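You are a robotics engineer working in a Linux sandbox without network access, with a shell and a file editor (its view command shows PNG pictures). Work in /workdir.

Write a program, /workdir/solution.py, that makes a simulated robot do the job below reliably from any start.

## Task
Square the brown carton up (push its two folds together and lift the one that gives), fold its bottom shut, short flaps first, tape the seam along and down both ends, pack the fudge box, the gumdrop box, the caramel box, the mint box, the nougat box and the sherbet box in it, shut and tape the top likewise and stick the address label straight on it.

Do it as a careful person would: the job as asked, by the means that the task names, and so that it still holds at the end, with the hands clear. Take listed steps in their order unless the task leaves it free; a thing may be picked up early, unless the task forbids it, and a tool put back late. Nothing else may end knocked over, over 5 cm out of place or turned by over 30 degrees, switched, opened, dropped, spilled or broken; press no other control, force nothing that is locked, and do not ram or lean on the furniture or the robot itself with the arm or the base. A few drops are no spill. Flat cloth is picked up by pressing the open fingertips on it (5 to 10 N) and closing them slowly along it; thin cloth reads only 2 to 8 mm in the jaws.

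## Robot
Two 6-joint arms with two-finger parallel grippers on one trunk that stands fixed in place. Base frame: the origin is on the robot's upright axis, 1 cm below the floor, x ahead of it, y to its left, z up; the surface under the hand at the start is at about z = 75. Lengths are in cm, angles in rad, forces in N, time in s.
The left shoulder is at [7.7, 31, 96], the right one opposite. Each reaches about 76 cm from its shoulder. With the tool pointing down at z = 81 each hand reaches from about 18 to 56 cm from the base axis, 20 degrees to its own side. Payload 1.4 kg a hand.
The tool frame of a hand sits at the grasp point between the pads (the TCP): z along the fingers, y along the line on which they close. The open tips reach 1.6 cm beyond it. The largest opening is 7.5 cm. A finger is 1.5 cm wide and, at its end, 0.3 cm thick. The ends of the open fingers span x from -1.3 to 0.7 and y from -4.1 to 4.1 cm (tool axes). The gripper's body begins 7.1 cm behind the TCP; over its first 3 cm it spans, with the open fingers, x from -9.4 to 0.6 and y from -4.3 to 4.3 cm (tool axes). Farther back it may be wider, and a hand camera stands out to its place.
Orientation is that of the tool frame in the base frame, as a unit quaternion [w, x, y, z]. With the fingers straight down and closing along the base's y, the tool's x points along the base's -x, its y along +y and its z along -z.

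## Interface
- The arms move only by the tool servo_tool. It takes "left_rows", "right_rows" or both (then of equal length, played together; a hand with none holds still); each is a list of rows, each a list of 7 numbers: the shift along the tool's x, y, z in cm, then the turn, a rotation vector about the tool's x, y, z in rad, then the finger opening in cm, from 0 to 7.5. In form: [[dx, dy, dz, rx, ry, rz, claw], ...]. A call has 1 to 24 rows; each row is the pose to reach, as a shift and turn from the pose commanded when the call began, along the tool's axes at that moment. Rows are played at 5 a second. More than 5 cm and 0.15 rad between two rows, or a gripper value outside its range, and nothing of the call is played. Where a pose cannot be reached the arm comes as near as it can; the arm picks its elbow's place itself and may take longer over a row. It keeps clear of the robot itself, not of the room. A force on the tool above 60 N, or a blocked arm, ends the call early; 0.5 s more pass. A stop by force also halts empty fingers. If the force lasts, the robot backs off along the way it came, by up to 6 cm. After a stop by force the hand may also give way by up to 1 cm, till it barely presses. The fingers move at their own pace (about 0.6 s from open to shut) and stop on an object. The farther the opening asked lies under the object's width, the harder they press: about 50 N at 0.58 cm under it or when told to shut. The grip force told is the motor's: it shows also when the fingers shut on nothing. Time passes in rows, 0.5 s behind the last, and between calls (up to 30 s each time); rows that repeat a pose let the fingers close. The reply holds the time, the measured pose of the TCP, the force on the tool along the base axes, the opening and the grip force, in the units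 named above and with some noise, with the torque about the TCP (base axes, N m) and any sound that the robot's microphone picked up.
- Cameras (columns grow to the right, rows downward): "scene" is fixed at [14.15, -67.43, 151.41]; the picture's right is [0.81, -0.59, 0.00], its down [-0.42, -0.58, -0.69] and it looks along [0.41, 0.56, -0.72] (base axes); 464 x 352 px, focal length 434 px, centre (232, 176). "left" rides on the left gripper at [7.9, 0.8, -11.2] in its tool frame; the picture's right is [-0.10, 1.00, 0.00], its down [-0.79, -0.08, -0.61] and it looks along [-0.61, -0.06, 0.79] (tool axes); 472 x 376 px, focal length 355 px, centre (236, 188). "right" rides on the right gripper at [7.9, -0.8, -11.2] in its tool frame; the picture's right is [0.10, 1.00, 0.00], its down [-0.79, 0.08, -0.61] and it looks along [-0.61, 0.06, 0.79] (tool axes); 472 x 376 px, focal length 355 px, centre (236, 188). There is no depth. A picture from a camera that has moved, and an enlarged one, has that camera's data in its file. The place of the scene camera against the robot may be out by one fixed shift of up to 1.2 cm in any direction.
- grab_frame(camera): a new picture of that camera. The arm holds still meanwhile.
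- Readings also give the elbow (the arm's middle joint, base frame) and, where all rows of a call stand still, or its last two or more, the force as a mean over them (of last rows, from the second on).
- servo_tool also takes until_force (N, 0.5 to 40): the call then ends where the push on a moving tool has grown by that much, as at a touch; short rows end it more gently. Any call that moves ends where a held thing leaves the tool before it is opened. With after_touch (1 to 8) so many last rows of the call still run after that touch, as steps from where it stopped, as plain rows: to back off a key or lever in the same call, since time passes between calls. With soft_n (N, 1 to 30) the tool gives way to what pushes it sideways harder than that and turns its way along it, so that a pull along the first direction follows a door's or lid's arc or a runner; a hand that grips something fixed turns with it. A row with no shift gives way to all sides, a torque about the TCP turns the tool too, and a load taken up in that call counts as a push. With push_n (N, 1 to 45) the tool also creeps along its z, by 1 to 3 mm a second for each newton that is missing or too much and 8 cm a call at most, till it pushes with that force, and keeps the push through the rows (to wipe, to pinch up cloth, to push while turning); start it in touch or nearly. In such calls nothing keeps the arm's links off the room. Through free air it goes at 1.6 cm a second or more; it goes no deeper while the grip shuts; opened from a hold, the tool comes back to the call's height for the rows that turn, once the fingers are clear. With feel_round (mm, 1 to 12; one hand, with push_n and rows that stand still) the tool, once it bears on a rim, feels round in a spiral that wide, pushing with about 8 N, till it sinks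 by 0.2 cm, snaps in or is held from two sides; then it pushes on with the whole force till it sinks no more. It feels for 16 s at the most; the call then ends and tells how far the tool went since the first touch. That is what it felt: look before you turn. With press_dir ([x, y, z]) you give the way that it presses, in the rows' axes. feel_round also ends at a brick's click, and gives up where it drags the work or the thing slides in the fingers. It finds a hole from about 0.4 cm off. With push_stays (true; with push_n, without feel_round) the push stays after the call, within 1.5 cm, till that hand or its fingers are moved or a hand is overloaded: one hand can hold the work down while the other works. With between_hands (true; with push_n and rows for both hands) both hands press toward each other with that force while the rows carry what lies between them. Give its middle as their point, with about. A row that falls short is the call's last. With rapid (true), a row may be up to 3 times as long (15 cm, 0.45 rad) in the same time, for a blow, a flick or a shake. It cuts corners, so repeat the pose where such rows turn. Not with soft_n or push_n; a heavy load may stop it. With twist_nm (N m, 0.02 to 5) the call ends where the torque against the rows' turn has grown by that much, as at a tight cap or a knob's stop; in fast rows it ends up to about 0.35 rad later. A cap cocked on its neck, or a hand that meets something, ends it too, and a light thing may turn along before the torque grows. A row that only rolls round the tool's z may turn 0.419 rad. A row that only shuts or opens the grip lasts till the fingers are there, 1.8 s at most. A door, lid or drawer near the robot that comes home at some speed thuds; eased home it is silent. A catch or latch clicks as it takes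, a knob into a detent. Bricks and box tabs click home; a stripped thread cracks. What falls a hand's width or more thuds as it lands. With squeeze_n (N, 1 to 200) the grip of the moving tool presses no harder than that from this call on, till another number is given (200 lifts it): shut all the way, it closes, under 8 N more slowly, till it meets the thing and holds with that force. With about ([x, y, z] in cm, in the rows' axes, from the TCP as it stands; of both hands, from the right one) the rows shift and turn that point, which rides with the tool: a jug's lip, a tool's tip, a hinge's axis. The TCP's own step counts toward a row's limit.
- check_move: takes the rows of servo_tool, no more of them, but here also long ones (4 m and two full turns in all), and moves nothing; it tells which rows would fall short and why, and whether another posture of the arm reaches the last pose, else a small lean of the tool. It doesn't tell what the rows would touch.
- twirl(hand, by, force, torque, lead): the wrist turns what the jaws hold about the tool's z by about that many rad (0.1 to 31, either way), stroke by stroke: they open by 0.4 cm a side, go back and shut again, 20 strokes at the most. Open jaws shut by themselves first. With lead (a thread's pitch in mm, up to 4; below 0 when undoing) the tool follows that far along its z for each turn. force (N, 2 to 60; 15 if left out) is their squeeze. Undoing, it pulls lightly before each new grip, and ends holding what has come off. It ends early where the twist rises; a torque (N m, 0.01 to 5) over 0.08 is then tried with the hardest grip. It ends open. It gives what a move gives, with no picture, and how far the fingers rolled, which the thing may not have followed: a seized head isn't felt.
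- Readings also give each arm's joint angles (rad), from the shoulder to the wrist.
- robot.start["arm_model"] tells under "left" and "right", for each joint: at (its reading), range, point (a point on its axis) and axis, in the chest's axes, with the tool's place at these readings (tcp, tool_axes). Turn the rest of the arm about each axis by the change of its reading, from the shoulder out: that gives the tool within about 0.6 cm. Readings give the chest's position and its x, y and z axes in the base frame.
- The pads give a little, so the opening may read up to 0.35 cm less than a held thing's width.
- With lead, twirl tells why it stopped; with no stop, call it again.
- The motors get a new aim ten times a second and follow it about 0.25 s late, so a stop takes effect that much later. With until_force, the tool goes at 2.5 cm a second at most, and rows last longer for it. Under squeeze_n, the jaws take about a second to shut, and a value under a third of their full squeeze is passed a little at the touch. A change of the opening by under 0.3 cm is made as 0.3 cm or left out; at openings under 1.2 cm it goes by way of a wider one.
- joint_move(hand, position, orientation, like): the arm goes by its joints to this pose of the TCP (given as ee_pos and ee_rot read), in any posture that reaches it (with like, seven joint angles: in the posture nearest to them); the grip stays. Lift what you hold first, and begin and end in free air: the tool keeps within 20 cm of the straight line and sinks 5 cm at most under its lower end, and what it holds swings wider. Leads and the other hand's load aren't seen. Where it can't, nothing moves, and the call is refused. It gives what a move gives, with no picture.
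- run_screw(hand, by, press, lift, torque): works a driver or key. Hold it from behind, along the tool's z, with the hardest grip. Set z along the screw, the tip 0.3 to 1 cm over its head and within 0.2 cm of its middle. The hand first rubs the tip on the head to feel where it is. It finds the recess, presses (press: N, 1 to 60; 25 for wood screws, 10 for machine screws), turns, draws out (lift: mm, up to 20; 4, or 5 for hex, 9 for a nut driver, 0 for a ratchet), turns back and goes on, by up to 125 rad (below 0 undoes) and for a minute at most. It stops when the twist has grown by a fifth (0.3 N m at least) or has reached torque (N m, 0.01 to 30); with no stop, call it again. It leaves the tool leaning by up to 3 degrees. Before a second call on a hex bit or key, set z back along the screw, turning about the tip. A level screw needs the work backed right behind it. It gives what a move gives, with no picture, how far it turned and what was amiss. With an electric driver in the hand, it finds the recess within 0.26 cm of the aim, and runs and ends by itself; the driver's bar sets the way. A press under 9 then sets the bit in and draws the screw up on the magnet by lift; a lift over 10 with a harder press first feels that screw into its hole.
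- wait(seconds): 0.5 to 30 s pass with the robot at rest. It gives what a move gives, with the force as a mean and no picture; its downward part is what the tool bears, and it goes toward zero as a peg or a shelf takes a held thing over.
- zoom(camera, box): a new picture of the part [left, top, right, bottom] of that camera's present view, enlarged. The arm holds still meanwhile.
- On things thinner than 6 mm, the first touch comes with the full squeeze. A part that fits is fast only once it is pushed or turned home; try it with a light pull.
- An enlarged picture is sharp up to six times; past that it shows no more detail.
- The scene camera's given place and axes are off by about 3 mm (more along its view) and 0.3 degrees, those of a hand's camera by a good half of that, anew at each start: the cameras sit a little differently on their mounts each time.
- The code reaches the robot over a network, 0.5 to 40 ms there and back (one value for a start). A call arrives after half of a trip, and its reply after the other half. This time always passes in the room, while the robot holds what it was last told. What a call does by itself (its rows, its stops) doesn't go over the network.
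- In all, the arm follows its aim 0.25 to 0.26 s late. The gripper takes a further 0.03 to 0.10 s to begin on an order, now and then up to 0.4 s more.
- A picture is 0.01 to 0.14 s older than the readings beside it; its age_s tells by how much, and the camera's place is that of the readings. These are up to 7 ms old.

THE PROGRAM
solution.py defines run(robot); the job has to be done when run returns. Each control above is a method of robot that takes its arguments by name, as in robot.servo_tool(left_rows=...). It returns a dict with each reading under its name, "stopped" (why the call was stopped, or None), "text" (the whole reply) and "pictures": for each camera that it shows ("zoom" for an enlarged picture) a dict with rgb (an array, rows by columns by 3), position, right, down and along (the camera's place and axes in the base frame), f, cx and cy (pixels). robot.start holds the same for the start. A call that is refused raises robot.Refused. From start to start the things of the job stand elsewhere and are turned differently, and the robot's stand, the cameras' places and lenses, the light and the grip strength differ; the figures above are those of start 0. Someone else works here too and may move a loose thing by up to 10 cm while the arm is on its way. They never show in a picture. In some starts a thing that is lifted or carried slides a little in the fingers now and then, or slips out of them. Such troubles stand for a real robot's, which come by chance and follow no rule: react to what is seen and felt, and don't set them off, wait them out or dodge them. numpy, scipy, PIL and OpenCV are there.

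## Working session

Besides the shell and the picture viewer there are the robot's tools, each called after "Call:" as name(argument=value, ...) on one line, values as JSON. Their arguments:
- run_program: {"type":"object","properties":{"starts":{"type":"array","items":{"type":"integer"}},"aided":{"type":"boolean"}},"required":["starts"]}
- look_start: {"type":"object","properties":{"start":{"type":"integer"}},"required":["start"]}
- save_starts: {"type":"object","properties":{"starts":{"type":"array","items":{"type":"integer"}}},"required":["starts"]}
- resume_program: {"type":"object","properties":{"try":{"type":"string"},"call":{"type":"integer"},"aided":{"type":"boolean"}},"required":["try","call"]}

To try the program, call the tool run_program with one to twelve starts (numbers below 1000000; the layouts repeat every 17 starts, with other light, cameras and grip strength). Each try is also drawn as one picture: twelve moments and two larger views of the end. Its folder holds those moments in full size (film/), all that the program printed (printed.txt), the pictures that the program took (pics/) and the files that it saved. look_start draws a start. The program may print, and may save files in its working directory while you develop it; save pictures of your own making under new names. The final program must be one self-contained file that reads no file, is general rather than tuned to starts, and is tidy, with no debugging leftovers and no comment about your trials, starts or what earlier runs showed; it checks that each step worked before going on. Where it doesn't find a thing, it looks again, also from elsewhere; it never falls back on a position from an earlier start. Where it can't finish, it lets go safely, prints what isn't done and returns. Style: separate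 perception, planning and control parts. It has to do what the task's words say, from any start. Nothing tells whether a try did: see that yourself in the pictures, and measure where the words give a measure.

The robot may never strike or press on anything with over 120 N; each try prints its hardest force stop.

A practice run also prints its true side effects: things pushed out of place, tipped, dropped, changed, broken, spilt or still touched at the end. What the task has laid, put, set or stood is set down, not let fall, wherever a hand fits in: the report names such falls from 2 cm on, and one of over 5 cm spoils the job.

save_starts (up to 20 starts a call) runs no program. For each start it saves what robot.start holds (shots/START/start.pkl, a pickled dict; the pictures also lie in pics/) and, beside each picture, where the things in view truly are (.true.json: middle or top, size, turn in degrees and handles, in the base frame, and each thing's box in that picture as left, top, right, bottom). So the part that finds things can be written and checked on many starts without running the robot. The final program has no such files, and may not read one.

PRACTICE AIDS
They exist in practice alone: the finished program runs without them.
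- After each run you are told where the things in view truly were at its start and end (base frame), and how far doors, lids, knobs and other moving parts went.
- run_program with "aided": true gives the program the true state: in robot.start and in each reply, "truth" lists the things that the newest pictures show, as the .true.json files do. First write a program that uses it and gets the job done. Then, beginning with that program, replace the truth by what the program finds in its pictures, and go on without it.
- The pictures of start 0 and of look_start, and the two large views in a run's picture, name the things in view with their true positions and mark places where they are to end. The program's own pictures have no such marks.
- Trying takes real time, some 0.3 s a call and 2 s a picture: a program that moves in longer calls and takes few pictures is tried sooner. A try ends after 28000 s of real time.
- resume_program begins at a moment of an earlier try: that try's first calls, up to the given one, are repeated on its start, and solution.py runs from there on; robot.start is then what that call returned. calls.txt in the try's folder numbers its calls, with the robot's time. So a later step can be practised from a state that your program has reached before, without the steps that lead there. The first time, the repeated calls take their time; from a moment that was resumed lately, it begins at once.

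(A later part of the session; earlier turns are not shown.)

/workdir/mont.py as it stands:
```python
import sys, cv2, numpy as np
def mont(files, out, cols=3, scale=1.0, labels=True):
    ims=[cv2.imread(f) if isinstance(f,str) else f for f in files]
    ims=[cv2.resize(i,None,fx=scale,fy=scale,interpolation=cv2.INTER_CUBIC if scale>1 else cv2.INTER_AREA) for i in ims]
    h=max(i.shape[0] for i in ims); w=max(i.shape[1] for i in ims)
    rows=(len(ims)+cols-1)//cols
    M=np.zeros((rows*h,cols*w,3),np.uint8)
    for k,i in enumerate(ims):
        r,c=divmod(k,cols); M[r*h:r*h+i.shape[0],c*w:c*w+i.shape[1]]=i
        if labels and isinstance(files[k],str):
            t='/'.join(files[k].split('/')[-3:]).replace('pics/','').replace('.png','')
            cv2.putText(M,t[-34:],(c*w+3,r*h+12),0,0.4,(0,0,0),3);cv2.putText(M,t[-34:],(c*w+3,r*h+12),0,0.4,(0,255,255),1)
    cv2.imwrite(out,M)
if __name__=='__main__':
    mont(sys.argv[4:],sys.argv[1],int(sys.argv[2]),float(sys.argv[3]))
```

Call:
run_program(starts=[213,214,215,216,217,218,219,220,221,222,223,224], aided=false)

```text
start 213: the program ran to its end; ended at 2309 s after 1275 calls; force stops 0; side effects: none; picture: runs/124_start213/film.png
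truly, at the start (base frame, cm): brown carton middle [47.4, -7.9, 73.6], turned -95.0 degrees; fudge box middle [37.1, 10.5, 75.2], turned 0.0 degrees; brown carton inside top [43.0, -7.5, 82.3], turned -95.0 degrees; gumdrop box middle [39.6, 21.1, 74.9], turned -3.0 degrees; caramel box middle [49.8, 20.9, 75.1], turned 105.0 degrees; mint box middle [71.9, 11.1, 74.6], turned -58.0 degrees; nougat box middle [51.1, 11.0, 74.9], turned 88.0 degrees; sherbet box middle [52.2, 33.8, 75.0], turned -160.0 degrees; address label middle [70.2, -36.0, 81.0], turned -91.0 degrees; brown carton front bottom flap middle [38.1, -7.1, 73.6], turned to 0.0 degrees (shut 90.0, open 0.0); brown carton left bottom flap middle [38.8, -3.6, 74.3], turned to 0.0 degrees (shut 90.0, open 0.0); brown carton back bottom flap middle [36.6, -24.0, 74.6], turned to 0.0 degrees (shut 90.0, open 0.0); brown carton left wall middle [47.7, -4.4, 74.3], turned to 2.0 degrees (shut 90.0, open 0.0); brown carton back wall middle [46.0, -24.8, 74.6], turned to 178.0 degrees (shut 90.0, open 0.0); brown carton left top flap middle [56.7, -5.2, 74.3], turned to 0.0 degrees (shut 90.0, open 0.0); brown carton front top flap middle [56.8, -8.7, 73.6], turned to 0.0 degrees (shut 90.0, open 0.0)
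truly, at the end (base frame, cm): brown carton middle [50.6, -0.5, 78.7], turned -37.0 degrees; address label middle [48.0, -4.9, 84.0], turned -128.0 degrees
truly, parts that move: brown carton front bottom flap turns from 90 (shut) to 0 (open) degrees: 0 at the start, -20.5 to 90.6 on the way, 90 at the end; brown carton left bottom flap turns from 90 (shut) to 0 (open) degrees: 0 at the start, -1.3 to 160 on the way, 89.7 at the end; brown carton back bottom flap turns from 90 (shut) to 0 (open) degrees: 0 at the start, -21.5 to 90.6 on the way, 90 at the end; brown carton left wall turns from 90 (shut) to 0 (open) degrees: 2 at the start, 2 to 106.9 on the way, 89.4 at the end; brown carton back wall turns from 90 (shut) to 0 (open) degrees: 178 at the start, 45 to 178 on the way, 90.6 at the end; brown carton left top flap turns from 90 (shut) to 0 (open) degrees: 0 at the start, -34 to 153.3 on the way, 91.7 at the end; brown carton front top flap turns from 90 (shut) to 0 (open) degrees: 0 at the start, -13.5 to 90.4 on the way, 90 at the end; brown carton right bottom flap turns from 90 (shut) to 0 (open) degrees: -0 at the start, -0.4 to 161.6 on the way, 89.7 at the end
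The carton is packed, taped and labelled.

start 214: the program ran to its end; ended at 2440 s after 1376 calls; force stops 1, the hardest at 60 N; side effects: none; picture: runs/124_start214/film.png
truly, at the start (base frame, cm): brown carton middle [49.7, -12.1, 75.1], turned -115.0 degrees; fudge box middle [37.3, 8.0, 76.7], turned 7.0 degrees; brown carton inside top [45.6, -10.2, 83.8], turned -115.0 degrees; gumdrop box middle [36.5, 21.6, 76.4], turned 91.0 degrees; caramel box middle [63.6, 17.1, 76.6], turned -15.0 degrees; mint box middle [58.9, 7.8, 76.1], turned 107.0 degrees; nougat box middle [70.7, -17.5, 76.4], turned -102.0 degrees; sherbet box middle [52.7, 21.5, 76.5], turned -107.0 degrees; address label middle [70.2, -50.8, 82.5], turned -69.0 degrees; brown carton back bottom flap middle [33.9, -23.5, 76.1], turned to 0.0 degrees (shut 90.0, open 0.0); brown carton front bottom flap middle [41.2, -8.1, 75.1], turned to 0.0 degrees (shut 90.0, open 0.0); brown carton left bottom flap middle [43.0, -5.1, 75.8], turned to 0.0 degrees (shut 90.0, open 0.0); brown carton back wall middle [42.4, -27.5, 76.1], turned to 178.0 degrees (shut 90.0, open 0.0); brown carton left wall middle [51.1, -9.0, 75.8], turned to 2.0 degrees (shut 90.0, open 0.0); brown carton back top flap middle [50.9, -31.5, 76.1], turned to 0.0 degrees (shut 90.0, open 0.0); brown carton front top flap middle [58.1, -16.1, 75.1], turned to 0.0 degrees (shut 90.0, open 0.0)
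truly, at the end (base frame, cm): brown carton middle [53.9, -1.1, 80.2], turned -37.0 degrees; address label middle [46.4, -11.7, 85.5], turned 54.0 degrees
truly, parts that move: brown carton back bottom flap turns from 90 (shut) to 0 (open) degrees: 0 at the start, -21.1 to 90.5 on the way, 90 at the end; brown carton front bottom flap turns from 90 (shut) to 0 (open) degrees: 0 at the start, -9.4 to 90.5 on the way, 90 at the end; brown carton left bottom flap turns from 90 (shut) to 0 (open) degrees: 0 at the start, -0.5 to 158.7 on the way, 89.7 at the end; brown carton back wall turns from 90 (shut) to 0 (open) degrees: 178 at the start, 45 to 178 on the way, 89.2 at the end; brown carton left wall turns from 90 (shut) to 0 (open) degrees: 2 at the start, 2 to 109.1 on the way, 90.8 at the end; brown carton back top flap turns from 90 (shut) to 0 (open) degrees: 0 at the start, -20.3 to 90.3 on the way, 90.1 at the end; brown carton front top flap turns from 90 (shut) to 0 (open) degrees: 0 at the start, -16.4 to 90.3 on the way, 89.6 at the end; brown carton left top flap turns from 90 (shut) to 0 (open) degrees: 0 at the start, -33.7 to 135.8 on the way, 89.9 at the end
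Trying again: a move was cut short (stopped in row 1 (right hand): the force on the tool passed its limit at 60 N (the readings are from after the stop); the commanded pose is now the measured one)
The carton is packed, taped and labelled.

start 215: the program ran to its end; ended at 1600 s after 997 calls; force stops 0; side effects: none; picture: runs/124_start215/film.png
truly, at the start (base frame, cm): fudge box middle [28.5, 24.2, 75.8], turned 90.0 degrees; brown carton inside top [25.9, -11.3, 83.1], turned -94.0 degrees; gumdrop box middle [47.1, 22.3, 75.6], turned -13.0 degrees; caramel box middle [51.7, -19.5, 75.7], turned 85.0 degrees; mint box middle [56.7, 6.0, 75.3], turned -159.0 degrees; nougat box middle [55.8, 17.9, 75.6], turned 116.0 degrees; sherbet box middle [56.7, -3.8, 75.6], turned -142.0 degrees; address label middle [45.9, -48.3, 81.7], turned -94.0 degrees; brown carton front top flap middle [39.7, -12.3, 74.4], turned to 0.0 degrees (shut 90.0, open 0.0); brown carton back top flap middle [38.6, -29.2, 75.4], turned to 0.0 degrees (shut 90.0, open 0.0); brown carton left top flap middle [39.6, -8.7, 75.1], turned to 0.0 degrees (shut 90.0, open 0.0); brown carton back wall middle [29.2, -28.6, 75.4], turned to 178.0 degrees (shut 90.0, open 0.0); brown carton left wall middle [30.6, -8.1, 75.1], turned to 2.0 degrees (shut 90.0, open 0.0); brown carton left bottom flap middle [21.6, -7.5, 75.1], turned to 0.0 degrees (shut 90.0, open 0.0); brown carton back bottom flap middle [19.9, -27.9, 75.4], turned to 0.0 degrees (shut 90.0, open 0.0); label feeder middle [48.5, -48.4, 78.0], turned -94.0 degrees
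truly, at the end (base frame, cm): brown carton middle [42.4, 1.1, 79.5], turned -36.0 degrees; fudge box middle [45.8, -8.0, 76.6], turned 53.0 degrees; brown carton inside top [37.3, -5.9, 75.0], turned -36.0 degrees; gumdrop box middle [35.5, -8.6, 76.1], turned 54.0 degrees; caramel box middle [41.3, -13.2, 76.5], turned 54.0 degrees; mint box middle [38.2, -3.1, 75.8], turned -127.0 degrees; nougat box middle [45.2, -7.6, 79.5], turned 54.0 degrees; sherbet box middle [41.4, -12.8, 79.4], turned -125.0 degrees; address label middle [45.9, -48.3, 81.7], turned -94.0 degrees; brown carton front top flap middle [42.5, 1.1, 88.8], turned to -1.0 degrees (shut 90.0, open 0.0); brown carton back top flap middle [32.3, -13.0, 88.8], turned to 1.1 degrees (shut 90.0, open 0.0); brown carton left top flap middle [26.6, 1.9, 88.3], turned to -15.9 degrees (shut 90.0, open 0.0); brown carton right top flap middle [47.2, -13.2, 88.5], turned to -0.5 degrees (shut 90.0, open 0.0); brown carton back wall middle [32.3, -13.0, 79.5], turned to 90.7 degrees (shut 90.0, open 0.0); brown carton left wall middle [27.5, 1.2, 79.5], turned to 89.3 degrees (shut 90.0, open 0.0); brown carton front bottom flap middle [39.9, -2.4, 74.4], turned to 90.1 degrees (shut 90.0, open 0.0)
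truly, parts that move: brown carton front top flap turns from 90 (shut) to 0 (open) degrees: 0 at the start, -16 to 2.6 on the way, -1 at the end; brown carton back top flap turns from 90 (shut) to 0 (open) degrees: 0 at the start, 0 to 1.5 on the way, 1.1 at the end; brown carton left top flap turns from 90 (shut) to 0 (open) degrees: 0 at the start, -33.6 to 0.2 on the way, -15.9 at the end; brown carton back wall turns from 90 (shut) to 0 (open) degrees: 178 at the start, 45 to 178 on the way, 90.7 at the end; brown carton left wall turns from 90 (shut) to 0 (open) degrees: 2 at the start, 2 to 108.9 on the way, 89.3 at the end; brown carton left bottom flap turns from 90 (shut) to 0 (open) degrees: 0 at the start, 0 to 162.9 on the way, 89.8 at the end; brown carton back bottom flap turns from 90 (shut) to 0 (open) degrees: 0 at the start, -23.5 to 90.6 on the way, 90.1 at the end; brown carton front bottom flap turns from 90 (shut) to 0 (open) degrees: 0 at the start, -6.6 to 90.7 on the way, 90.1 at the end
Stopped, as it did not work in several tries. Not done: fold the short top flaps; fold the long top flaps; tape the top; stick the label on; put the tape gun back; take the hands clear

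start 216: the program ran to its end; ended at 2198 s after 1259 calls; force stops 0; side effects: none; picture: runs/124_start216/film.png
truly, at the start (base frame, cm): brown carton middle [34.1, -14.7, 74.4], turned -96.0 degrees; fudge box middle [34.0, 10.4, 75.9], turned 105.0 degrees; brown carton inside top [29.7, -14.2, 83.1], turned -96.0 degrees; gumdrop box middle [49.0, 21.6, 75.6], turned -122.0 degrees; caramel box middle [59.3, -8.4, 75.8], turned -159.0 degrees; mint box middle [60.1, 9.9, 75.3], turned -52.0 degrees; nougat box middle [27.5, 20.9, 75.6], turned 156.0 degrees; sherbet box middle [51.2, 4.9, 75.7], turned 179.0 degrees; address label middle [48.0, -51.9, 81.7], turned -96.0 degrees; brown carton left wall middle [34.5, -11.2, 75.1], turned to 2.0 degrees (shut 90.0, open 0.0); brown carton back wall middle [32.2, -31.5, 75.4], turned to 178.0 degrees (shut 90.0, open 0.0); brown carton front bottom flap middle [24.8, -13.6, 74.4], turned to 0.0 degrees (shut 90.0, open 0.0); brown carton left bottom flap middle [25.6, -10.2, 75.1], turned to 0.0 degrees (shut 90.0, open 0.0); brown carton front top flap middle [43.5, -15.7, 74.4], turned to 0.0 degrees (shut 90.0, open 0.0); brown carton back bottom flap middle [22.9, -30.5, 75.4], turned to 0.0 degrees (shut 90.0, open 0.0); brown carton left top flap middle [43.5, -12.2, 75.1], turned to 0.0 degrees (shut 90.0, open 0.0)
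truly, at the end (base frame, cm): brown carton middle [48.8, -0.5, 79.4], turned -35.0 degrees; address label middle [41.6, -11.3, 84.7], turned 56.0 degrees
truly, parts that move: brown carton left wall turns from 90 (shut) to 0 (open) degrees: 2 at the start, 2 to 108.1 on the way, 88.8 at the end; brown carton back wall turns from 90 (shut) to 0 (open) degrees: 178 at the start, 45 to 178 on the way, 91.2 at the end; brown carton front bottom flap turns from 90 (shut) to 0 (open) degrees: 0 at the start, -3.2 to 90.5 on the way, 90 at the end; brown carton left bottom flap turns from 90 (shut) to 0 (open) degrees: 0 at the start, 0 to 158.6 on the way, 89.7 at the end; brown carton front top flap turns from 90 (shut) to 0 (open) degrees: 0 at the start, -15.1 to 90.3 on the way, 89.6 at the end; brown carton back bottom flap turns from 90 (shut) to 0 (open) degrees: 0 at the start, -23 to 90.5 on the way, 90 at the end; brown carton left top flap turns from 90 (shut) to 0 (open) degrees: 0 at the start, -33.4 to 151.7 on the way, 90.8 at the end; brown carton back top flap turns from 90 (shut) to 0 (open) degrees: 0 at the start, -14.1 to 90.3 on the way, 90.3 at the end
Trying again: the gumdrop box has been moved
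The carton is packed, taped and labelled.

start 217: the program ran to its end; ended at 2290 s after 1290 calls; force stops 0; side effects: none; picture: runs/124_start217/film.png
truly, at the start (base frame, cm): brown carton middle [40.6, -4.5, 73.3], turned -95.0 degrees; fudge box middle [58.2, 24.9, 74.7], turned 73.0 degrees; brown carton inside top [36.2, -4.1, 81.9], turned -95.0 degrees; gumdrop box middle [30.4, 27.7, 74.4], turned 48.0 degrees; caramel box middle [35.7, 16.3, 74.6], turned -63.0 degrees; mint box middle [46.1, 28.1, 74.2], turned 93.0 degrees; nougat box middle [65.1, 12.2, 74.4], turned 136.0 degrees; sherbet box middle [58.8, -7.6, 74.5], turned -169.0 degrees; address label middle [55.5, -41.4, 80.6], turned -95.0 degrees; brown carton back wall middle [39.2, -21.4, 74.2], turned to 178.0 degrees (shut 90.0, open 0.0); brown carton back bottom flap middle [29.8, -20.6, 74.2], turned to 0.0 degrees (shut 90.0, open 0.0); brown carton right wall middle [38.9, -24.9, 73.6], turned to 2.0 degrees (shut 90.0, open 0.0); brown carton right bottom flap middle [29.9, -24.1, 73.6], turned to -0.0 degrees (shut 90.0, open 0.0); brown carton back top flap middle [48.5, -22.2, 74.2], turned to 0.0 degrees (shut 90.0, open 0.0); brown carton front bottom flap middle [31.3, -3.7, 73.3], turned to 0.0 degrees (shut 90.0, open 0.0); brown carton left wall middle [40.9, -1.0, 74.0], turned to 2.0 degrees (shut 90.0, open 0.0)
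truly, at the end (base frame, cm): brown carton middle [49.6, -0.2, 78.3], turned -35.0 degrees; address label middle [42.9, -10.8, 83.6], turned 54.0 degrees
truly, parts that move: brown carton back wall turns from 90 (shut) to 0 (open) degrees: 178 at the start, 45 to 178 on the way, 91.1 at the end; brown carton back bottom flap turns from 90 (shut) to 0 (open) degrees: 0 at the start, -23.4 to 90.5 on the way, 90 at the end; brown carton right wall turns from 90 (shut) to 0 (open) degrees: 2 at the start, 2 to 135 on the way, 88.9 at the end; brown carton right bottom flap turns from 90 (shut) to 0 (open) degrees: -0 at the start, -0.1 to 156.5 on the way, 89.7 at the end; brown carton back top flap turns from 90 (shut) to 0 (open) degrees: 0 at the start, 0 to 90.3 on the way, 90.3 at the end; brown carton front bottom flap turns from 90 (shut) to 0 (open) degrees: 0 at the start, -20 to 90.4 on the way, 90 at the end; brown carton left wall turns from 90 (shut) to 0 (open) degrees: 2 at the start, 2 to 108.9 on the way, 88.9 at the end; brown carton left bottom flap turns from 90 (shut) to 0 (open) degrees: 0 at the start, -0.3 to 160.3 on the way, 89.7 at the end
Trying again: a move was cut short (stopped in row 13 (right hand): the held thing left the tool; the commanded pose is now the measured one)
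Trying again: the fingers do not meet the sherbet box
The carton is packed, taped and labelled.

start 218: the program ran to its end; ended at 2184 s after 1181 calls; force stops 0; side effects: none; picture: runs/124_start218/film.png
truly, at the start (base frame, cm): brown carton middle [48.8, -2.9, 74.6], turned -87.0 degrees; fudge box middle [53.2, 22.4, 76.0], turned -127.0 degrees; brown carton inside top [44.4, -3.1, 83.3], turned -87.0 degrees; gumdrop box middle [42.6, 36.7, 75.8], turned -137.0 degrees; caramel box middle [61.4, 36.7, 76.0], turned -79.0 degrees; mint box middle [39.3, 25.2, 75.5], turned -94.0 degrees; nougat box middle [67.9, 14.8, 75.8], turned -3.0 degrees; sherbet box middle [72.3, 2.1, 75.9], turned -174.0 degrees; address label middle [68.4, -37.6, 82.0], turned -87.0 degrees; brown carton front bottom flap middle [39.4, -3.3, 74.6], turned to 0.0 degrees (shut 90.0, open 0.0); brown carton left bottom flap middle [39.7, 0.2, 75.3], turned to 0.0 degrees (shut 90.0, open 0.0); brown carton back bottom flap middle [40.2, -20.3, 75.6], turned to 0.0 degrees (shut 90.0, open 0.0); brown carton right bottom flap middle [40.8, -23.8, 74.9], turned to -0.0 degrees (shut 90.0, open 0.0); brown carton left wall middle [48.7, 0.6, 75.3], turned to 2.0 degrees (shut 90.0, open 0.0); brown carton back wall middle [49.6, -19.9, 75.6], turned to 178.0 degrees (shut 90.0, open 0.0); brown carton right wall middle [49.7, -23.4, 74.9], turned to 2.0 degrees (shut 90.0, open 0.0)
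truly, at the end (base frame, cm): brown carton middle [52.9, -4.3, 79.7], turned -40.0 degrees; address label middle [44.9, -14.0, 85.0], turned 52.0 degrees
truly, parts that move: brown carton front bottom flap turns from 90 (shut) to 0 (open) degrees: 0 at the start, -3.4 to 90.7 on the way, 90 at the end; brown carton left bottom flap turns from 90 (shut) to 0 (open) degrees: 0 at the start, -0.6 to 158.3 on the way, 89.7 at the end; brown carton back bottom flap turns from 90 (shut) to 0 (open) degrees: 0 at the start, -22.1 to 90.7 on the way, 90 at the end; brown carton right bottom flap turns from 90 (shut) to 0 (open) degrees: -0 at the start, -0 to 158.9 on the way, 89.7 at the end; brown carton left wall turns from 90 (shut) to 0 (open) degrees: 2 at the start, 2 to 111 on the way, 89.1 at the end; brown carton back wall turns from 90 (shut) to 0 (open) degrees: 178 at the start, 45 to 178 on the way, 90.9 at the end; brown carton right wall turns from 90 (shut) to 0 (open) degrees: 2 at the start, 2 to 135 on the way, 89.1 at the end; brown carton left top flap turns from 90 (shut) to 0 (open) degrees: 0 at the start, -33.5 to 158.2 on the way, 95 at the end
The carton is packed, taped and labelled.

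start 219: the program ran to its end; ended at 2028 s after 1110 calls; force stops 0; side effects: none; picture: runs/124_start219/film.png
truly, at the start (base frame, cm): brown carton middle [33.2, 3.5, 74.8], turned -82.0 degrees; fudge box middle [32.3, 29.4, 76.3], turned -21.0 degrees; brown carton inside top [28.8, 2.9, 83.4], turned -82.0 degrees; gumdrop box middle [52.6, 30.8, 76.0], turned 96.0 degrees; caramel box middle [68.1, 30.2, 76.2], turned -135.0 degrees; mint box middle [42.2, 23.6, 75.7], turned -89.0 degrees; nougat box middle [39.2, 41.5, 76.0], turned 2.0 degrees; sherbet box middle [62.8, -7.2, 76.1], turned -81.0 degrees; brown carton front bottom flap middle [23.9, 2.2, 74.8], turned to 0.0 degrees (shut 90.0, open 0.0); brown carton left bottom flap middle [23.8, 5.7, 75.4], turned to 0.0 degrees (shut 90.0, open 0.0); brown carton back bottom flap middle [26.3, -14.7, 75.7], turned to 0.0 degrees (shut 90.0, open 0.0); brown carton left wall middle [32.7, 7.0, 75.4], turned to 2.0 degrees (shut 90.0, open 0.0); brown carton back wall middle [35.6, -13.3, 75.7], turned to 178.0 degrees (shut 90.0, open 0.0); brown carton front top flap middle [42.5, 4.8, 74.8], turned to 0.0 degrees (shut 90.0, open 0.0); brown carton left top flap middle [41.6, 8.2, 75.4], turned to 0.0 degrees (shut 90.0, open 0.0); brown carton back top flap middle [44.9, -12.0, 75.7], turned to 0.0 degrees (shut 90.0, open 0.0)
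truly, at the end (base frame, cm): brown carton middle [47.9, 3.8, 79.8], turned -38.0 degrees; address label middle [45.3, 0.3, 85.1], turned -127.0 degrees
truly, parts that move: brown carton front bottom flap turns from 90 (shut) to 0 (open) degrees: 0 at the start, -6 to 90.6 on the way, 90 at the end; brown carton left bottom flap turns from 90 (shut) to 0 (open) degrees: 0 at the start, -0.1 to 162.6 on the way, 89.7 at the end; brown carton back bottom flap turns from 90 (shut) to 0 (open) degrees: 0 at the start, -21.9 to 90.7 on the way, 90 at the end; brown carton left wall turns from 90 (shut) to 0 (open) degrees: 2 at the start, 2 to 106.5 on the way, 89.3 at the end; brown carton back wall turns from 90 (shut) to 0 (open) degrees: 178 at the start, 45 to 178 on the way, 90.7 at the end; brown carton front top flap turns from 90 (shut) to 0 (open) degrees: 0 at the start, -16 to 90.5 on the way, 90 at the end; brown carton left top flap turns from 90 (shut) to 0 (open) degrees: 0 at the start, -34.1 to 156.1 on the way, 93.6 at the end; brown carton back top flap turns from 90 (shut) to 0 (open) degrees: 0 at the start, -19.4 to 90.3 on the way, 90 at the end
The carton is packed, taped and labelled.

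start 220: the program ran to its end; ended at 2262 s after 1254 calls; force stops 0; side effects: none; picture: runs/124_start220/film.png
truly, at the start (base frame, cm): brown carton middle [40.2, -1.2, 73.9], turned -80.0 degrees; fudge box middle [34.8, 20.0, 75.5], turned -2.0 degrees; brown carton inside top [35.8, -1.9, 82.6], turned -80.0 degrees; gumdrop box middle [50.8, 34.1, 75.2], turned -110.0 degrees; caramel box middle [60.0, 11.3, 75.4], turned -106.0 degrees; mint box middle [45.3, 17.8, 74.9], turned -117.0 degrees; nougat box middle [57.4, 23.6, 75.2], turned -157.0 degrees; sherbet box middle [64.0, -6.2, 75.3], turned 159.0 degrees; address label middle [65.3, -45.4, 81.3], turned -66.0 degrees; brown carton front bottom flap middle [31.0, -2.8, 73.9], turned to 0.0 degrees (shut 90.0, open 0.0); brown carton left bottom flap middle [30.8, 0.8, 74.6], turned to 0.0 degrees (shut 90.0, open 0.0); brown carton back bottom flap middle [33.9, -19.5, 74.9], turned to 0.0 degrees (shut 90.0, open 0.0); brown carton left wall middle [39.6, 2.3, 74.6], turned to 2.0 degrees (shut 90.0, open 0.0); brown carton right bottom flap middle [34.8, -22.9, 74.2], turned to -0.0 degrees (shut 90.0, open 0.0); brown carton back wall middle [43.1, -17.9, 74.9], turned to 178.0 degrees (shut 90.0, open 0.0); brown carton left top flap middle [48.5, 3.8, 74.6], turned to 0.0 degrees (shut 90.0, open 0.0)
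truly, at the end (base frame, cm): brown carton middle [50.4, 1.1, 79.0], turned -38.0 degrees; address label middle [43.6, -9.3, 84.2], turned 53.0 degrees
truly, parts that move: brown carton front bottom flap turns from 90 (shut) to 0 (open) degrees: 0 at the start, -21.1 to 90.5 on the way, 90 at the end; brown carton left bottom flap turns from 90 (shut) to 0 (open) degrees: 0 at the start, 0 to 159.5 on the way, 89.7 at the end; brown carton back bottom flap turns from 90 (shut) to 0 (open) degrees: 0 at the start, -22.4 to 90.6 on the way, 90 at the end; brown carton left wall turns from 90 (shut) to 0 (open) degrees: 2 at the start, 2 to 135 on the way, 88.7 at the end; brown carton right bottom flap turns from 90 (shut) to 0 (open) degrees: -0 at the start, -0.1 to 159.9 on the way, 89.7 at the end; brown carton back wall turns from 90 (shut) to 0 (open) degrees: 178 at the start, 45 to 178 on the way, 91.3 at the end; brown carton left top flap turns from 90 (shut) to 0 (open) degrees: 0 at the start, -32.5 to 164 on the way, 98.4 at the end; brown carton front top flap turns from 90 (shut) to 0 (open) degrees: 0 at the start, -24.9 to 90.5 on the way, 89.9 at the end
The carton is packed, taped and labelled.

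start 221: the program ran to its end; ended at 2398 s after 1311 calls; force stops 0; side effects: none; picture: runs/124_start221/film.png
truly, at the start (base frame, cm): brown carton middle [47.1, -13.5, 75.1], turned -98.0 degrees; fudge box middle [38.7, 12.8, 76.7], turned -3.0 degrees; brown carton inside top [42.6, -12.9, 83.8], turned -98.0 degrees; gumdrop box middle [43.8, 29.8, 76.4], turned -14.0 degrees; caramel box middle [67.9, 15.6, 76.6], turned -75.0 degrees; mint box middle [53.1, 19.8, 76.1], turned 42.0 degrees; nougat box middle [74.0, -3.4, 76.4], turned -162.0 degrees; sherbet box middle [66.1, 30.1, 76.5], turned 49.0 degrees; address label middle [63.0, -40.9, 82.5], turned -94.0 degrees; brown carton left bottom flap middle [38.6, -8.8, 75.8], turned to 0.0 degrees (shut 90.0, open 0.0); brown carton front bottom flap middle [37.8, -12.2, 75.1], turned to 0.0 degrees (shut 90.0, open 0.0); brown carton left wall middle [47.5, -10.0, 75.8], turned to 2.0 degrees (shut 90.0, open 0.0); brown carton back bottom flap middle [35.5, -29.1, 76.1], turned to 0.0 degrees (shut 90.0, open 0.0); brown carton back wall middle [44.8, -30.3, 76.1], turned to 178.0 degrees (shut 90.0, open 0.0); brown carton left top flap middle [56.4, -11.2, 75.8], turned to 0.0 degrees (shut 90.0, open 0.0); brown carton front top flap middle [56.4, -14.7, 75.1], turned to 0.0 degrees (shut 90.0, open 0.0)
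truly, at the end (base frame, cm): brown carton middle [51.7, -2.6, 80.2], turned -38.0 degrees; address label middle [44.4, -12.4, 85.5], turned 53.0 degrees
truly, parts that move: brown carton left bottom flap turns from 90 (shut) to 0 (open) degrees: 0 at the start, -0.3 to 160.8 on the way, 89.7 at the end; brown carton front bottom flap turns from 90 (shut) to 0 (open) degrees: 0 at the start, -20.7 to 90.5 on the way, 90 at the end; brown carton left wall turns from 90 (shut) to 0 (open) degrees: 2 at the start, 2 to 130.6 on the way, 88.5 at the end; brown carton back bottom flap turns from 90 (shut) to 0 (open) degrees: 0 at the start, -20.8 to 90.4 on the way, 90 at the end; brown carton back wall turns from 90 (shut) to 0 (open) degrees: 178 at the start, 45 to 178 on the way, 91.5 at the end; brown carton left top flap turns from 90 (shut) to 0 (open) degrees: 0 at the start, -34.9 to 156.6 on the way, 93.9 at the end; brown carton front top flap turns from 90 (shut) to 0 (open) degrees: 0 at the start, -23.1 to 90.4 on the way, 89.7 at the end; brown carton back top flap turns from 90 (shut) to 0 (open) degrees: 0 at the start, -11.2 to 90.3 on the way, 90.3 at the end
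The carton is packed, taped and labelled.

start 222: the program ran to its end; ended at 2566 s after 1485 calls; force stops 0; side effects: none; picture: runs/124_start222/film.png
truly, at the start (base frame, cm): brown carton middle [46.5, -4.1, 74.3], turned -95.0 degrees; fudge box middle [42.2, 34.6, 75.9], turned 44.0 degrees; brown carton inside top [42.1, -3.7, 83.0], turned -95.0 degrees; gumdrop box middle [64.3, 24.8, 75.6], turned 28.0 degrees; caramel box middle [53.7, 21.0, 75.8], turned -161.0 degrees; mint box middle [40.2, 19.8, 75.3], turned 95.0 degrees; nougat box middle [65.6, -2.1, 75.6], turned 171.0 degrees; sherbet box middle [74.4, 9.6, 75.7], turned -69.0 degrees; address label middle [61.4, -41.0, 81.7], turned -95.0 degrees; brown carton back bottom flap middle [35.7, -20.2, 75.3], turned to 0.0 degrees (shut 90.0, open 0.0); brown carton front bottom flap middle [37.2, -3.3, 74.3], turned to 0.0 degrees (shut 90.0, open 0.0); brown carton back wall middle [45.0, -21.0, 75.3], turned to 178.0 degrees (shut 90.0, open 0.0); brown carton left bottom flap middle [37.8, 0.2, 75.0], turned to 0.0 degrees (shut 90.0, open 0.0); brown carton left wall middle [46.8, -0.6, 75.0], turned to 2.0 degrees (shut 90.0, open 0.0); brown carton back top flap middle [54.4, -21.8, 75.3], turned to 0.0 degrees (shut 90.0, open 0.0); brown carton front top flap middle [55.8, -4.9, 74.3], turned to 0.0 degrees (shut 90.0, open 0.0)
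truly, at the end (base frame, cm): brown carton middle [49.8, -0.9, 79.4], turned -35.0 degrees; address label middle [43.1, -11.2, 84.7], turned 56.0 degrees
truly, parts that move: brown carton back bottom flap turns from 90 (shut) to 0 (open) degrees: 0 at the start, -22.2 to 90.4 on the way, 90 at the end; brown carton front bottom flap turns from 90 (shut) to 0 (open) degrees: 0 at the start, -3.1 to 90.5 on the way, 90 at the end; brown carton back wall turns from 90 (shut) to 0 (open) degrees: 178 at the start, 45 to 178 on the way, 91.6 at the end; brown carton left bottom flap turns from 90 (shut) to 0 (open) degrees: 0 at the start, 0 to 161.7 on the way, 89.7 at the end; brown carton left wall turns from 90 (shut) to 0 (open) degrees: 2 at the start, 2 to 130.7 on the way, 88.4 at the end; brown carton back top flap turns from 90 (shut) to 0 (open) degrees: 0 at the start, -0.2 to 90.3 on the way, 90.3 at the end; brown carton front top flap turns from 90 (shut) to 0 (open) degrees: 0 at the start, -25.8 to 90.3 on the way, 89.7 at the end; brown carton left top flap turns from 90 (shut) to 0 (open) degrees: 0 at the start, -33.4 to 142.7 on the way, 90 at the end
Trying again: a move was cut short (stopped in row 3 (left hand): the held thing left the tool; the commanded pose is now the measured one)
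Trying again: a finger has come down on the sherbet box
Trying again: the sherbet box has slipped out
Trying again: the sherbet box has slipped out
The carton is packed, taped and labelled.

start 223: the program ran to its end; ended at 2205 s after 1300 calls; force stops 0; side effects: none; picture: runs/124_start223/film.png
truly, at the start (base frame, cm): brown carton middle [34.9, -5.5, 74.8], turned -104.0 degrees; brown carton inside top [30.6, -4.4, 83.5], turned -104.0 degrees; gumdrop box middle [36.8, 18.5, 76.0], turned 158.0 degrees; caramel box middle [48.8, 10.9, 76.2], turned -96.0 degrees; mint box middle [46.9, 25.0, 75.7], turned -162.0 degrees; sherbet box middle [44.4, 35.3, 76.1], turned 137.0 degrees; address label middle [54.3, -30.1, 82.1], turned -94.0 degrees; brown carton left wall middle [35.8, -2.1, 75.5], turned to 2.0 degrees (shut 90.0, open 0.0); brown carton front bottom flap middle [25.8, -3.2, 74.8], turned to 0.0 degrees (shut 90.0, open 0.0); brown carton left bottom flap middle [27.0, 0.1, 75.5], turned to 0.0 degrees (shut 90.0, open 0.0); brown carton back wall middle [30.8, -21.9, 75.8], turned to 178.0 degrees (shut 90.0, open 0.0); brown carton front top flap middle [44.0, -7.8, 74.8], turned to 0.0 degrees (shut 90.0, open 0.0); brown carton left top flap middle [44.5, -4.3, 75.5], turned to 0.0 degrees (shut 90.0, open 0.0); brown carton back bottom flap middle [21.7, -19.7, 75.8], turned to 0.0 degrees (shut 90.0, open 0.0); brown carton back top flap middle [39.9, -24.2, 75.8], turned to 0.0 degrees (shut 90.0, open 0.0); brown carton right wall middle [29.9, -25.4, 75.1], turned to 2.0 degrees (shut 90.0, open 0.0)
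truly, at the end (base frame, cm): brown carton middle [48.6, 5.8, 79.8], turned -35.0 degrees; address label middle [42.0, -4.4, 85.1], turned -124.0 degrees
truly, parts that move: brown carton left wall turns from 90 (shut) to 0 (open) degrees: 2 at the start, 2 to 111.4 on the way, 88.6 at the end; brown carton front bottom flap turns from 90 (shut) to 0 (open) degrees: 0 at the start, -20.1 to 90.5 on the way, 90 at the end; brown carton left bottom flap turns from 90 (shut) to 0 (open) degrees: 0 at the start, 0 to 162.1 on the way, 89.7 at the end; brown carton back wall turns from 90 (shut) to 0 (open) degrees: 178 at the start, 45 to 178 on the way, 91.4 at the end; brown carton front top flap turns from 90 (shut) to 0 (open) degrees: 0 at the start, -18.5 to 90.5 on the way, 89.8 at the end; brown carton left top flap turns from 90 (shut) to 0 (open) degrees: 0 at the start, -33.6 to 164 on the way, 98.4 at the end; brown carton back bottom flap turns from 90 (shut) to 0 (open) degrees: 0 at the start, -24 to 90.7 on the way, 90 at the end; brown carton back top flap turns from 90 (shut) to 0 (open) degrees: 0 at the start, -0.4 to 90.3 on the way, 90.3 at the end
The carton is packed, taped and labelled.

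start 224: the program ran to its end; ended at 2112 s after 1136 calls; force stops 0; side effects: none; picture: runs/124_start224/film.png
truly, at the start (base frame, cm): brown carton middle [49.7, 18.0, 75.0], turned -86.0 degrees; fudge box middle [40.7, 34.8, 76.5], turned 86.0 degrees; gumdrop box middle [27.9, 14.9, 76.2], turned -171.0 degrees; caramel box middle [46.1, 46.8, 76.4], turned -153.0 degrees; mint box middle [56.2, 37.7, 75.9], turned 46.0 degrees; nougat box middle [30.0, 36.3, 76.2], turned -84.0 degrees; sherbet box middle [57.1, 48.2, 76.3], turned -173.0 degrees; address label middle [69.7, -22.1, 82.3], turned -104.0 degrees; brown carton back bottom flap middle [41.6, 0.3, 76.0], turned to 0.0 degrees (shut 90.0, open 0.0); brown carton left bottom flap middle [40.4, 20.8, 75.7], turned to 0.0 degrees (shut 90.0, open 0.0); brown carton right bottom flap middle [42.2, -3.1, 75.3], turned to -0.0 degrees (shut 90.0, open 0.0); brown carton front bottom flap middle [40.3, 17.3, 75.0], turned to 0.0 degrees (shut 90.0, open 0.0); brown carton left wall middle [49.4, 21.5, 75.7], turned to 2.0 degrees (shut 90.0, open 0.0); brown carton back wall middle [50.9, 1.0, 76.0], turned to 178.0 degrees (shut 90.0, open 0.0); brown carton left top flap middle [58.4, 22.1, 75.7], turned to 0.0 degrees (shut 90.0, open 0.0); brown carton front top flap middle [59.0, 18.7, 75.0], turned to 0.0 degrees (shut 90.0, open 0.0)
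truly, at the end (base frame, cm): brown carton middle [48.3, -0.3, 80.0], turned -41.0 degrees; address label middle [45.3, -4.1, 85.3], turned -131.0 degrees
truly, parts that move: brown carton back bottom flap turns from 90 (shut) to 0 (open) degrees: 0 at the start, -22.5 to 90.5 on the way, 90 at the end; brown carton left bottom flap turns from 90 (shut) to 0 (open) degrees: 0 at the start, -0.5 to 159.9 on the way, 89.7 at the end; brown carton right bottom flap turns from 90 (shut) to 0 (open) degrees: -0 at the start, -0.1 to 158.5 on the way, 89.7 at the end; brown carton front bottom flap turns from 90 (shut) to 0 (open) degrees: 0 at the start, -6.5 to 90.5 on the way, 90 at the end; brown carton left wall turns from 90 (shut) to 0 (open) degrees: 2 at the start, 2 to 106.8 on the way, 88.9 at the end; brown carton back wall turns from 90 (shut) to 0 (open) degrees: 178 at the start, 45 to 178 on the way, 91.1 at the end; brown carton left top flap turns from 90 (shut) to 0 (open) degrees: 0 at the start, -34 to 154.9 on the way, 92.7 at the end; brown carton front top flap turns from 90 (shut) to 0 (open) degrees: 0 at the start, -15.4 to 90.4 on the way, 90 at the end
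The carton is packed, taped and labelled.
```

```bash
cd /workdir && cp solution.py tmp/final_124.py && ls runs/124_start215 runs/124_start215/film; ls runs/124_start215/pics | tail -40 | tr '\n' ' '; tail -90 runs/124_start215/calls.txt | cut -c1-140 | head -30; ./show fold_short_top_flaps
```

```text
runs/124_start215:
calls.txt
film
film.png
pics
printed.txt
solution.py

runs/124_start215/film:
00_0s.png
01_36s.png
02_89s.png
03_156s.png
04_258s.png
05_365s.png
06_564s.png
07_778s.png
08_961s.png
09_1122s.png
10_1380s.png
11_1600s.png
892_left.json 892_left.png 893_zoom.json 893_zoom.png 895_left.json 895_left.png 897_left.json 897_left.png 898_zoom.json 898_zoom.png 900_left.json 900_left.png 932_left.json 932_left.png 933_zoom.json 933_zoom.png 935_left.json 935_left.png 937_left.json 937_left.png 938_zoom.json 938_zoom.png 940_left.json 940_left.png 973_left.json 973_left.png 974_zoom.json 974_zoom.png 987_left.json 987_left.png 990_right.json 990_right.png 991_zoom.json 991_zoom.png 993_left.json 993_left.png 995_right.json 995_right.png 996_zoom.json 996_zoom.png 908 1431.8 s servo_tool
909 1434.7 s servo_tool
910 1436.7 s servo_tool
911 1437.6 s servo_tool
912 1440.9 s servo_tool
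913 1443.5 s servo_tool
914 1444.4 s servo_tool
915 1444.4 s grab_frame
916 1444.4 s zoom
917 1446.2 s servo_tool
918 1449.3 s servo_tool
919 1452.4 s servo_tool
920 1457.3 s servo_tool
921 1458.8 s servo_tool
922 1462.9 s servo_tool
923 1467.0 s servo_tool
924 1467.9 s servo_tool
925 1470.8 s servo_tool
926 1475.2 s servo_tool
927 1476.3 s servo_tool
928 1476.3 s grab_frame
929 1479.3 s servo_tool
930 1480.8 s servo_tool
931 1480.8 s grab_frame
932 1480.8 s zoom
933 1485.3 s servo_tool
934 1485.3 s grab_frame
935 1487.1 s servo_tool
936 1487.1 s grab_frame
937 1487.1 s zoom
# j_job.py
    def fold_short_top_flaps(self):
        self.set_on_spot(self.top_spot)
        for name in 'RL':
            self.crease_short_flap(name)
        self.shape(lambda carton: carton.L > 75 and self.hands.holding_down['right'], self.shut_and_hold_short_flaps, L=12, R=12)
```

View /workdir/runs/124_start215/film.png

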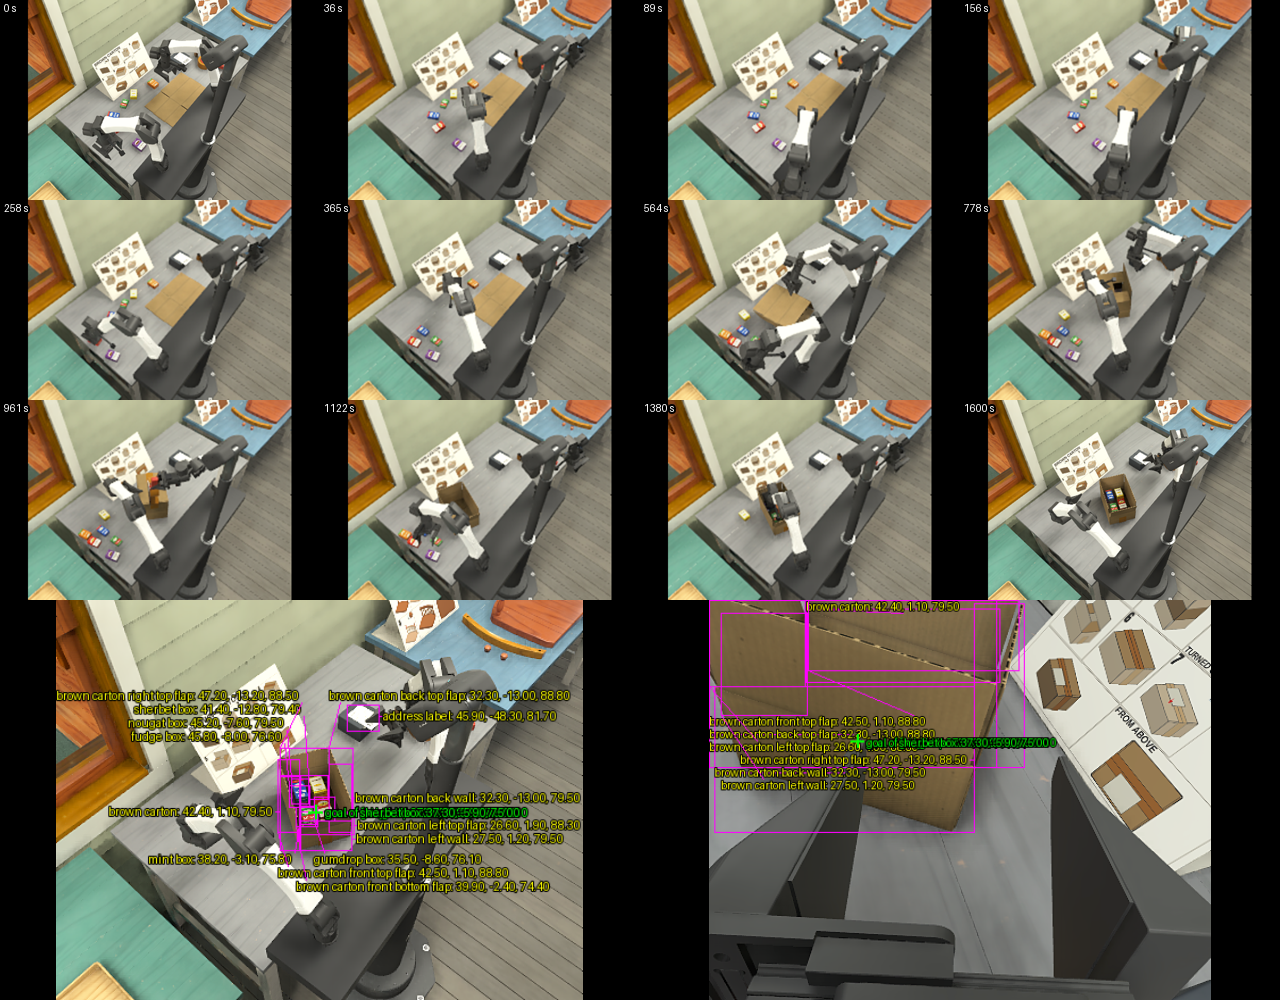

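```bash
cd /workdir && tail -62 runs/124_start215/calls.txt | awk '{printf "%s:%s:%s ",$1,$2,substr($4,1,4)}'; cd runs/124_start215/pics; python3 /workdir/mont.py /workdir/tmp/m.png 4 0.7 973_left.png 974_zoom.png 987_left.png 990_right.png 991_zoom.png 993_left.png 995_right.png 996_zoom.png; cd /workdir; ./show crease_short_flap crease crease_held plan_crease shut_and_hold_short_flaps
```

```text
936:1487.1:grab 937:1487.1:zoom 938:1490.0:serv 939:1493.1:serv 940:1495.5:serv 941:1497.0:serv 942:1501.9:serv 943:1502.7:serv 944:1505.6:serv 945:1509.3:serv 946:1510.4:serv 947:1510.4:grab 948:1512.0:serv 949:1513.1:serv 950:1513.1:grab 951:1513.1:zoom 952:1516.1:serv 953:1517.9:serv 954:1521.8:serv 955:1523.3:serv 956:1528.3:serv 957:1529.0:serv 958:1532.0:serv 959:1535.9:serv 960:1537.6:serv 961:1537.6:grab 962:1539.2:serv 963:1540.3:serv 964:1540.3:grab 965:1540.3:zoom 966:1543.2:serv 967:1544.9:serv 968:1548.8:serv 969:1550.4:serv 970:1555.3:serv 971:1556.0:serv 972:1558.9:serv 973:1562.8:serv 974:1564.0:serv 975:1564.0:grab 976:1565.5:serv 977:1566.6:serv 978:1566.6:grab 979:1566.7:zoom 980:1569.6:serv 981:1571.5:serv 982:1575.4:serv 983:1577.0:serv 984:1581.9:serv 985:1582.6:serv 986:1585.5:serv 987:1589.4:serv 988:1591.4:serv 989:1591.4:grab 990:1593.0:serv 991:1594.2:serv 992:1594.2:grab 993:1594.2:zoom 994:1596.9:serv 995:1597.8:serv 996:1598.5:serv 997:1599.6:serv # j_job.py
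    def crease_short_flap(self, name):
        """A long flap that leans in would jam it. After a failure, one that seems upright is flared as well."""
        limits = iter((2, -4, -4))

        def attempt():
            limit = next(limits)
            self.flare('N', limit)
            self.flare('F', limit)
            self.crease('right', name)

        self.shape(lambda carton: getattr(carton, name) > self.CREASED, attempt, **{name: 15})
# j_job.py
    def crease(self, hand, name, carton=None, angle=CREASE):
        """The hand presses the carton down, the more so if it bends the flap outward and would tip it."""
        hands, carton = self.hands, carton or self.place.carton
        *tools, back, clear = self.take_flap(hand, self.plan_crease(hand, name, carton, self.room_for(hand, self.place.carton), angle))
        self.place.carton = replace(carton, **{name: sprung_back(angle)})
        forces = vec(0, np.array([0, 15, 22, 22, 22]) / carton.rim * (angle < 0), -8 if angle < 0 else -3) @ carton.hinge(name)[:3, :3].T
        hands.move(**{hand: [hands.pressing(hand, tool, force) for tool, force in zip(tools, forces)]}, step=1, turn=0.07)
        hands.wait(3)
        hands.move(**{hand: back}, step=1)
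        hands.unpinch(hand, clear)
# j_job.py
    def crease_held(self, hand, name, held, angle):
        """The same while the other hand holds another flap, so that the carton can neither slide nor tip."""
        hands, other, carton = self.hands, OTHER[hand], self.place.carton
        room = self.room(carton)
        room = replace(room, balls=hands.arm[hand].swept(self.plan_crease(hand, name, carton, room, angle), PINCH_GAP))
        tools = plan_pinch(hands.arm[other], held, [(np.eye(4), carton)], room)
        self.take_flap(other, tools)
        hands.move(**{other: hands.pressing(other, tools[1], -7 * UP)}, step=1)
        self.crease(hand, name, angle=angle)
        hands.move(**{other: tools[1]}, step=1)
        hands.unpinch(other, tools[2])
# j_job.py
    def plan_crease(self, hand, name, carton, room, angle=CREASE):
        """Take the flap where it is, bring the carton into the given state, bend the flap and ease it back.

        A hand that bends the far flap swings down close by the near one, so that gets a wide berth.
        """
        states, room = folding(carton, name, angle), room.plus(carton.blocks()[4:5] if name == 'F' else (), spare=1.3)
        return plan_pinch(self.hands.arm[hand], name, [(np.eye(4), self.place.carton), *states, states[-2]], room)
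# j_job.py
    def shut_and_hold_short_flaps(self):
        """The boxes keep the right flap from being pushed far in, so the right hand stays on it."""
        hands, shut = self.hands, replace(self.place.carton, L=90, R=94)
        if hands.holding_down['right']:
            self.lift_off('right', 11)
            self.place.carton = replace(self.place.carton, R=sprung_back(shut.R))
        arm, room = hands.arm['left'], self.room(self.place.carton)
        to_come = [*plan_pinch(arm, 'F', folding(shut, 'F', self.CREASE), room),
                   *plan_flap_press(arm, 'left', replace(shut, F=sprung_back(self.CREASE)), 'F', room)]
        room = replace(room, balls=arm.swept(to_come, PINCH_GAP)).plus(shut.sweep('F'), spare=0.8)
        aims = self.push_short_flaps(self.OVERBEND, shut.R, -3.8, room)
        hands.move(left=aims['left'][-2::-1], step=1.5)
        self.place.carton = shut
        if hands.fingertip('right')[2] > shut.table + shut.top + 2:
            raise Trouble('the right flap does not go down')
        hands.holding_down['right'] = True
```

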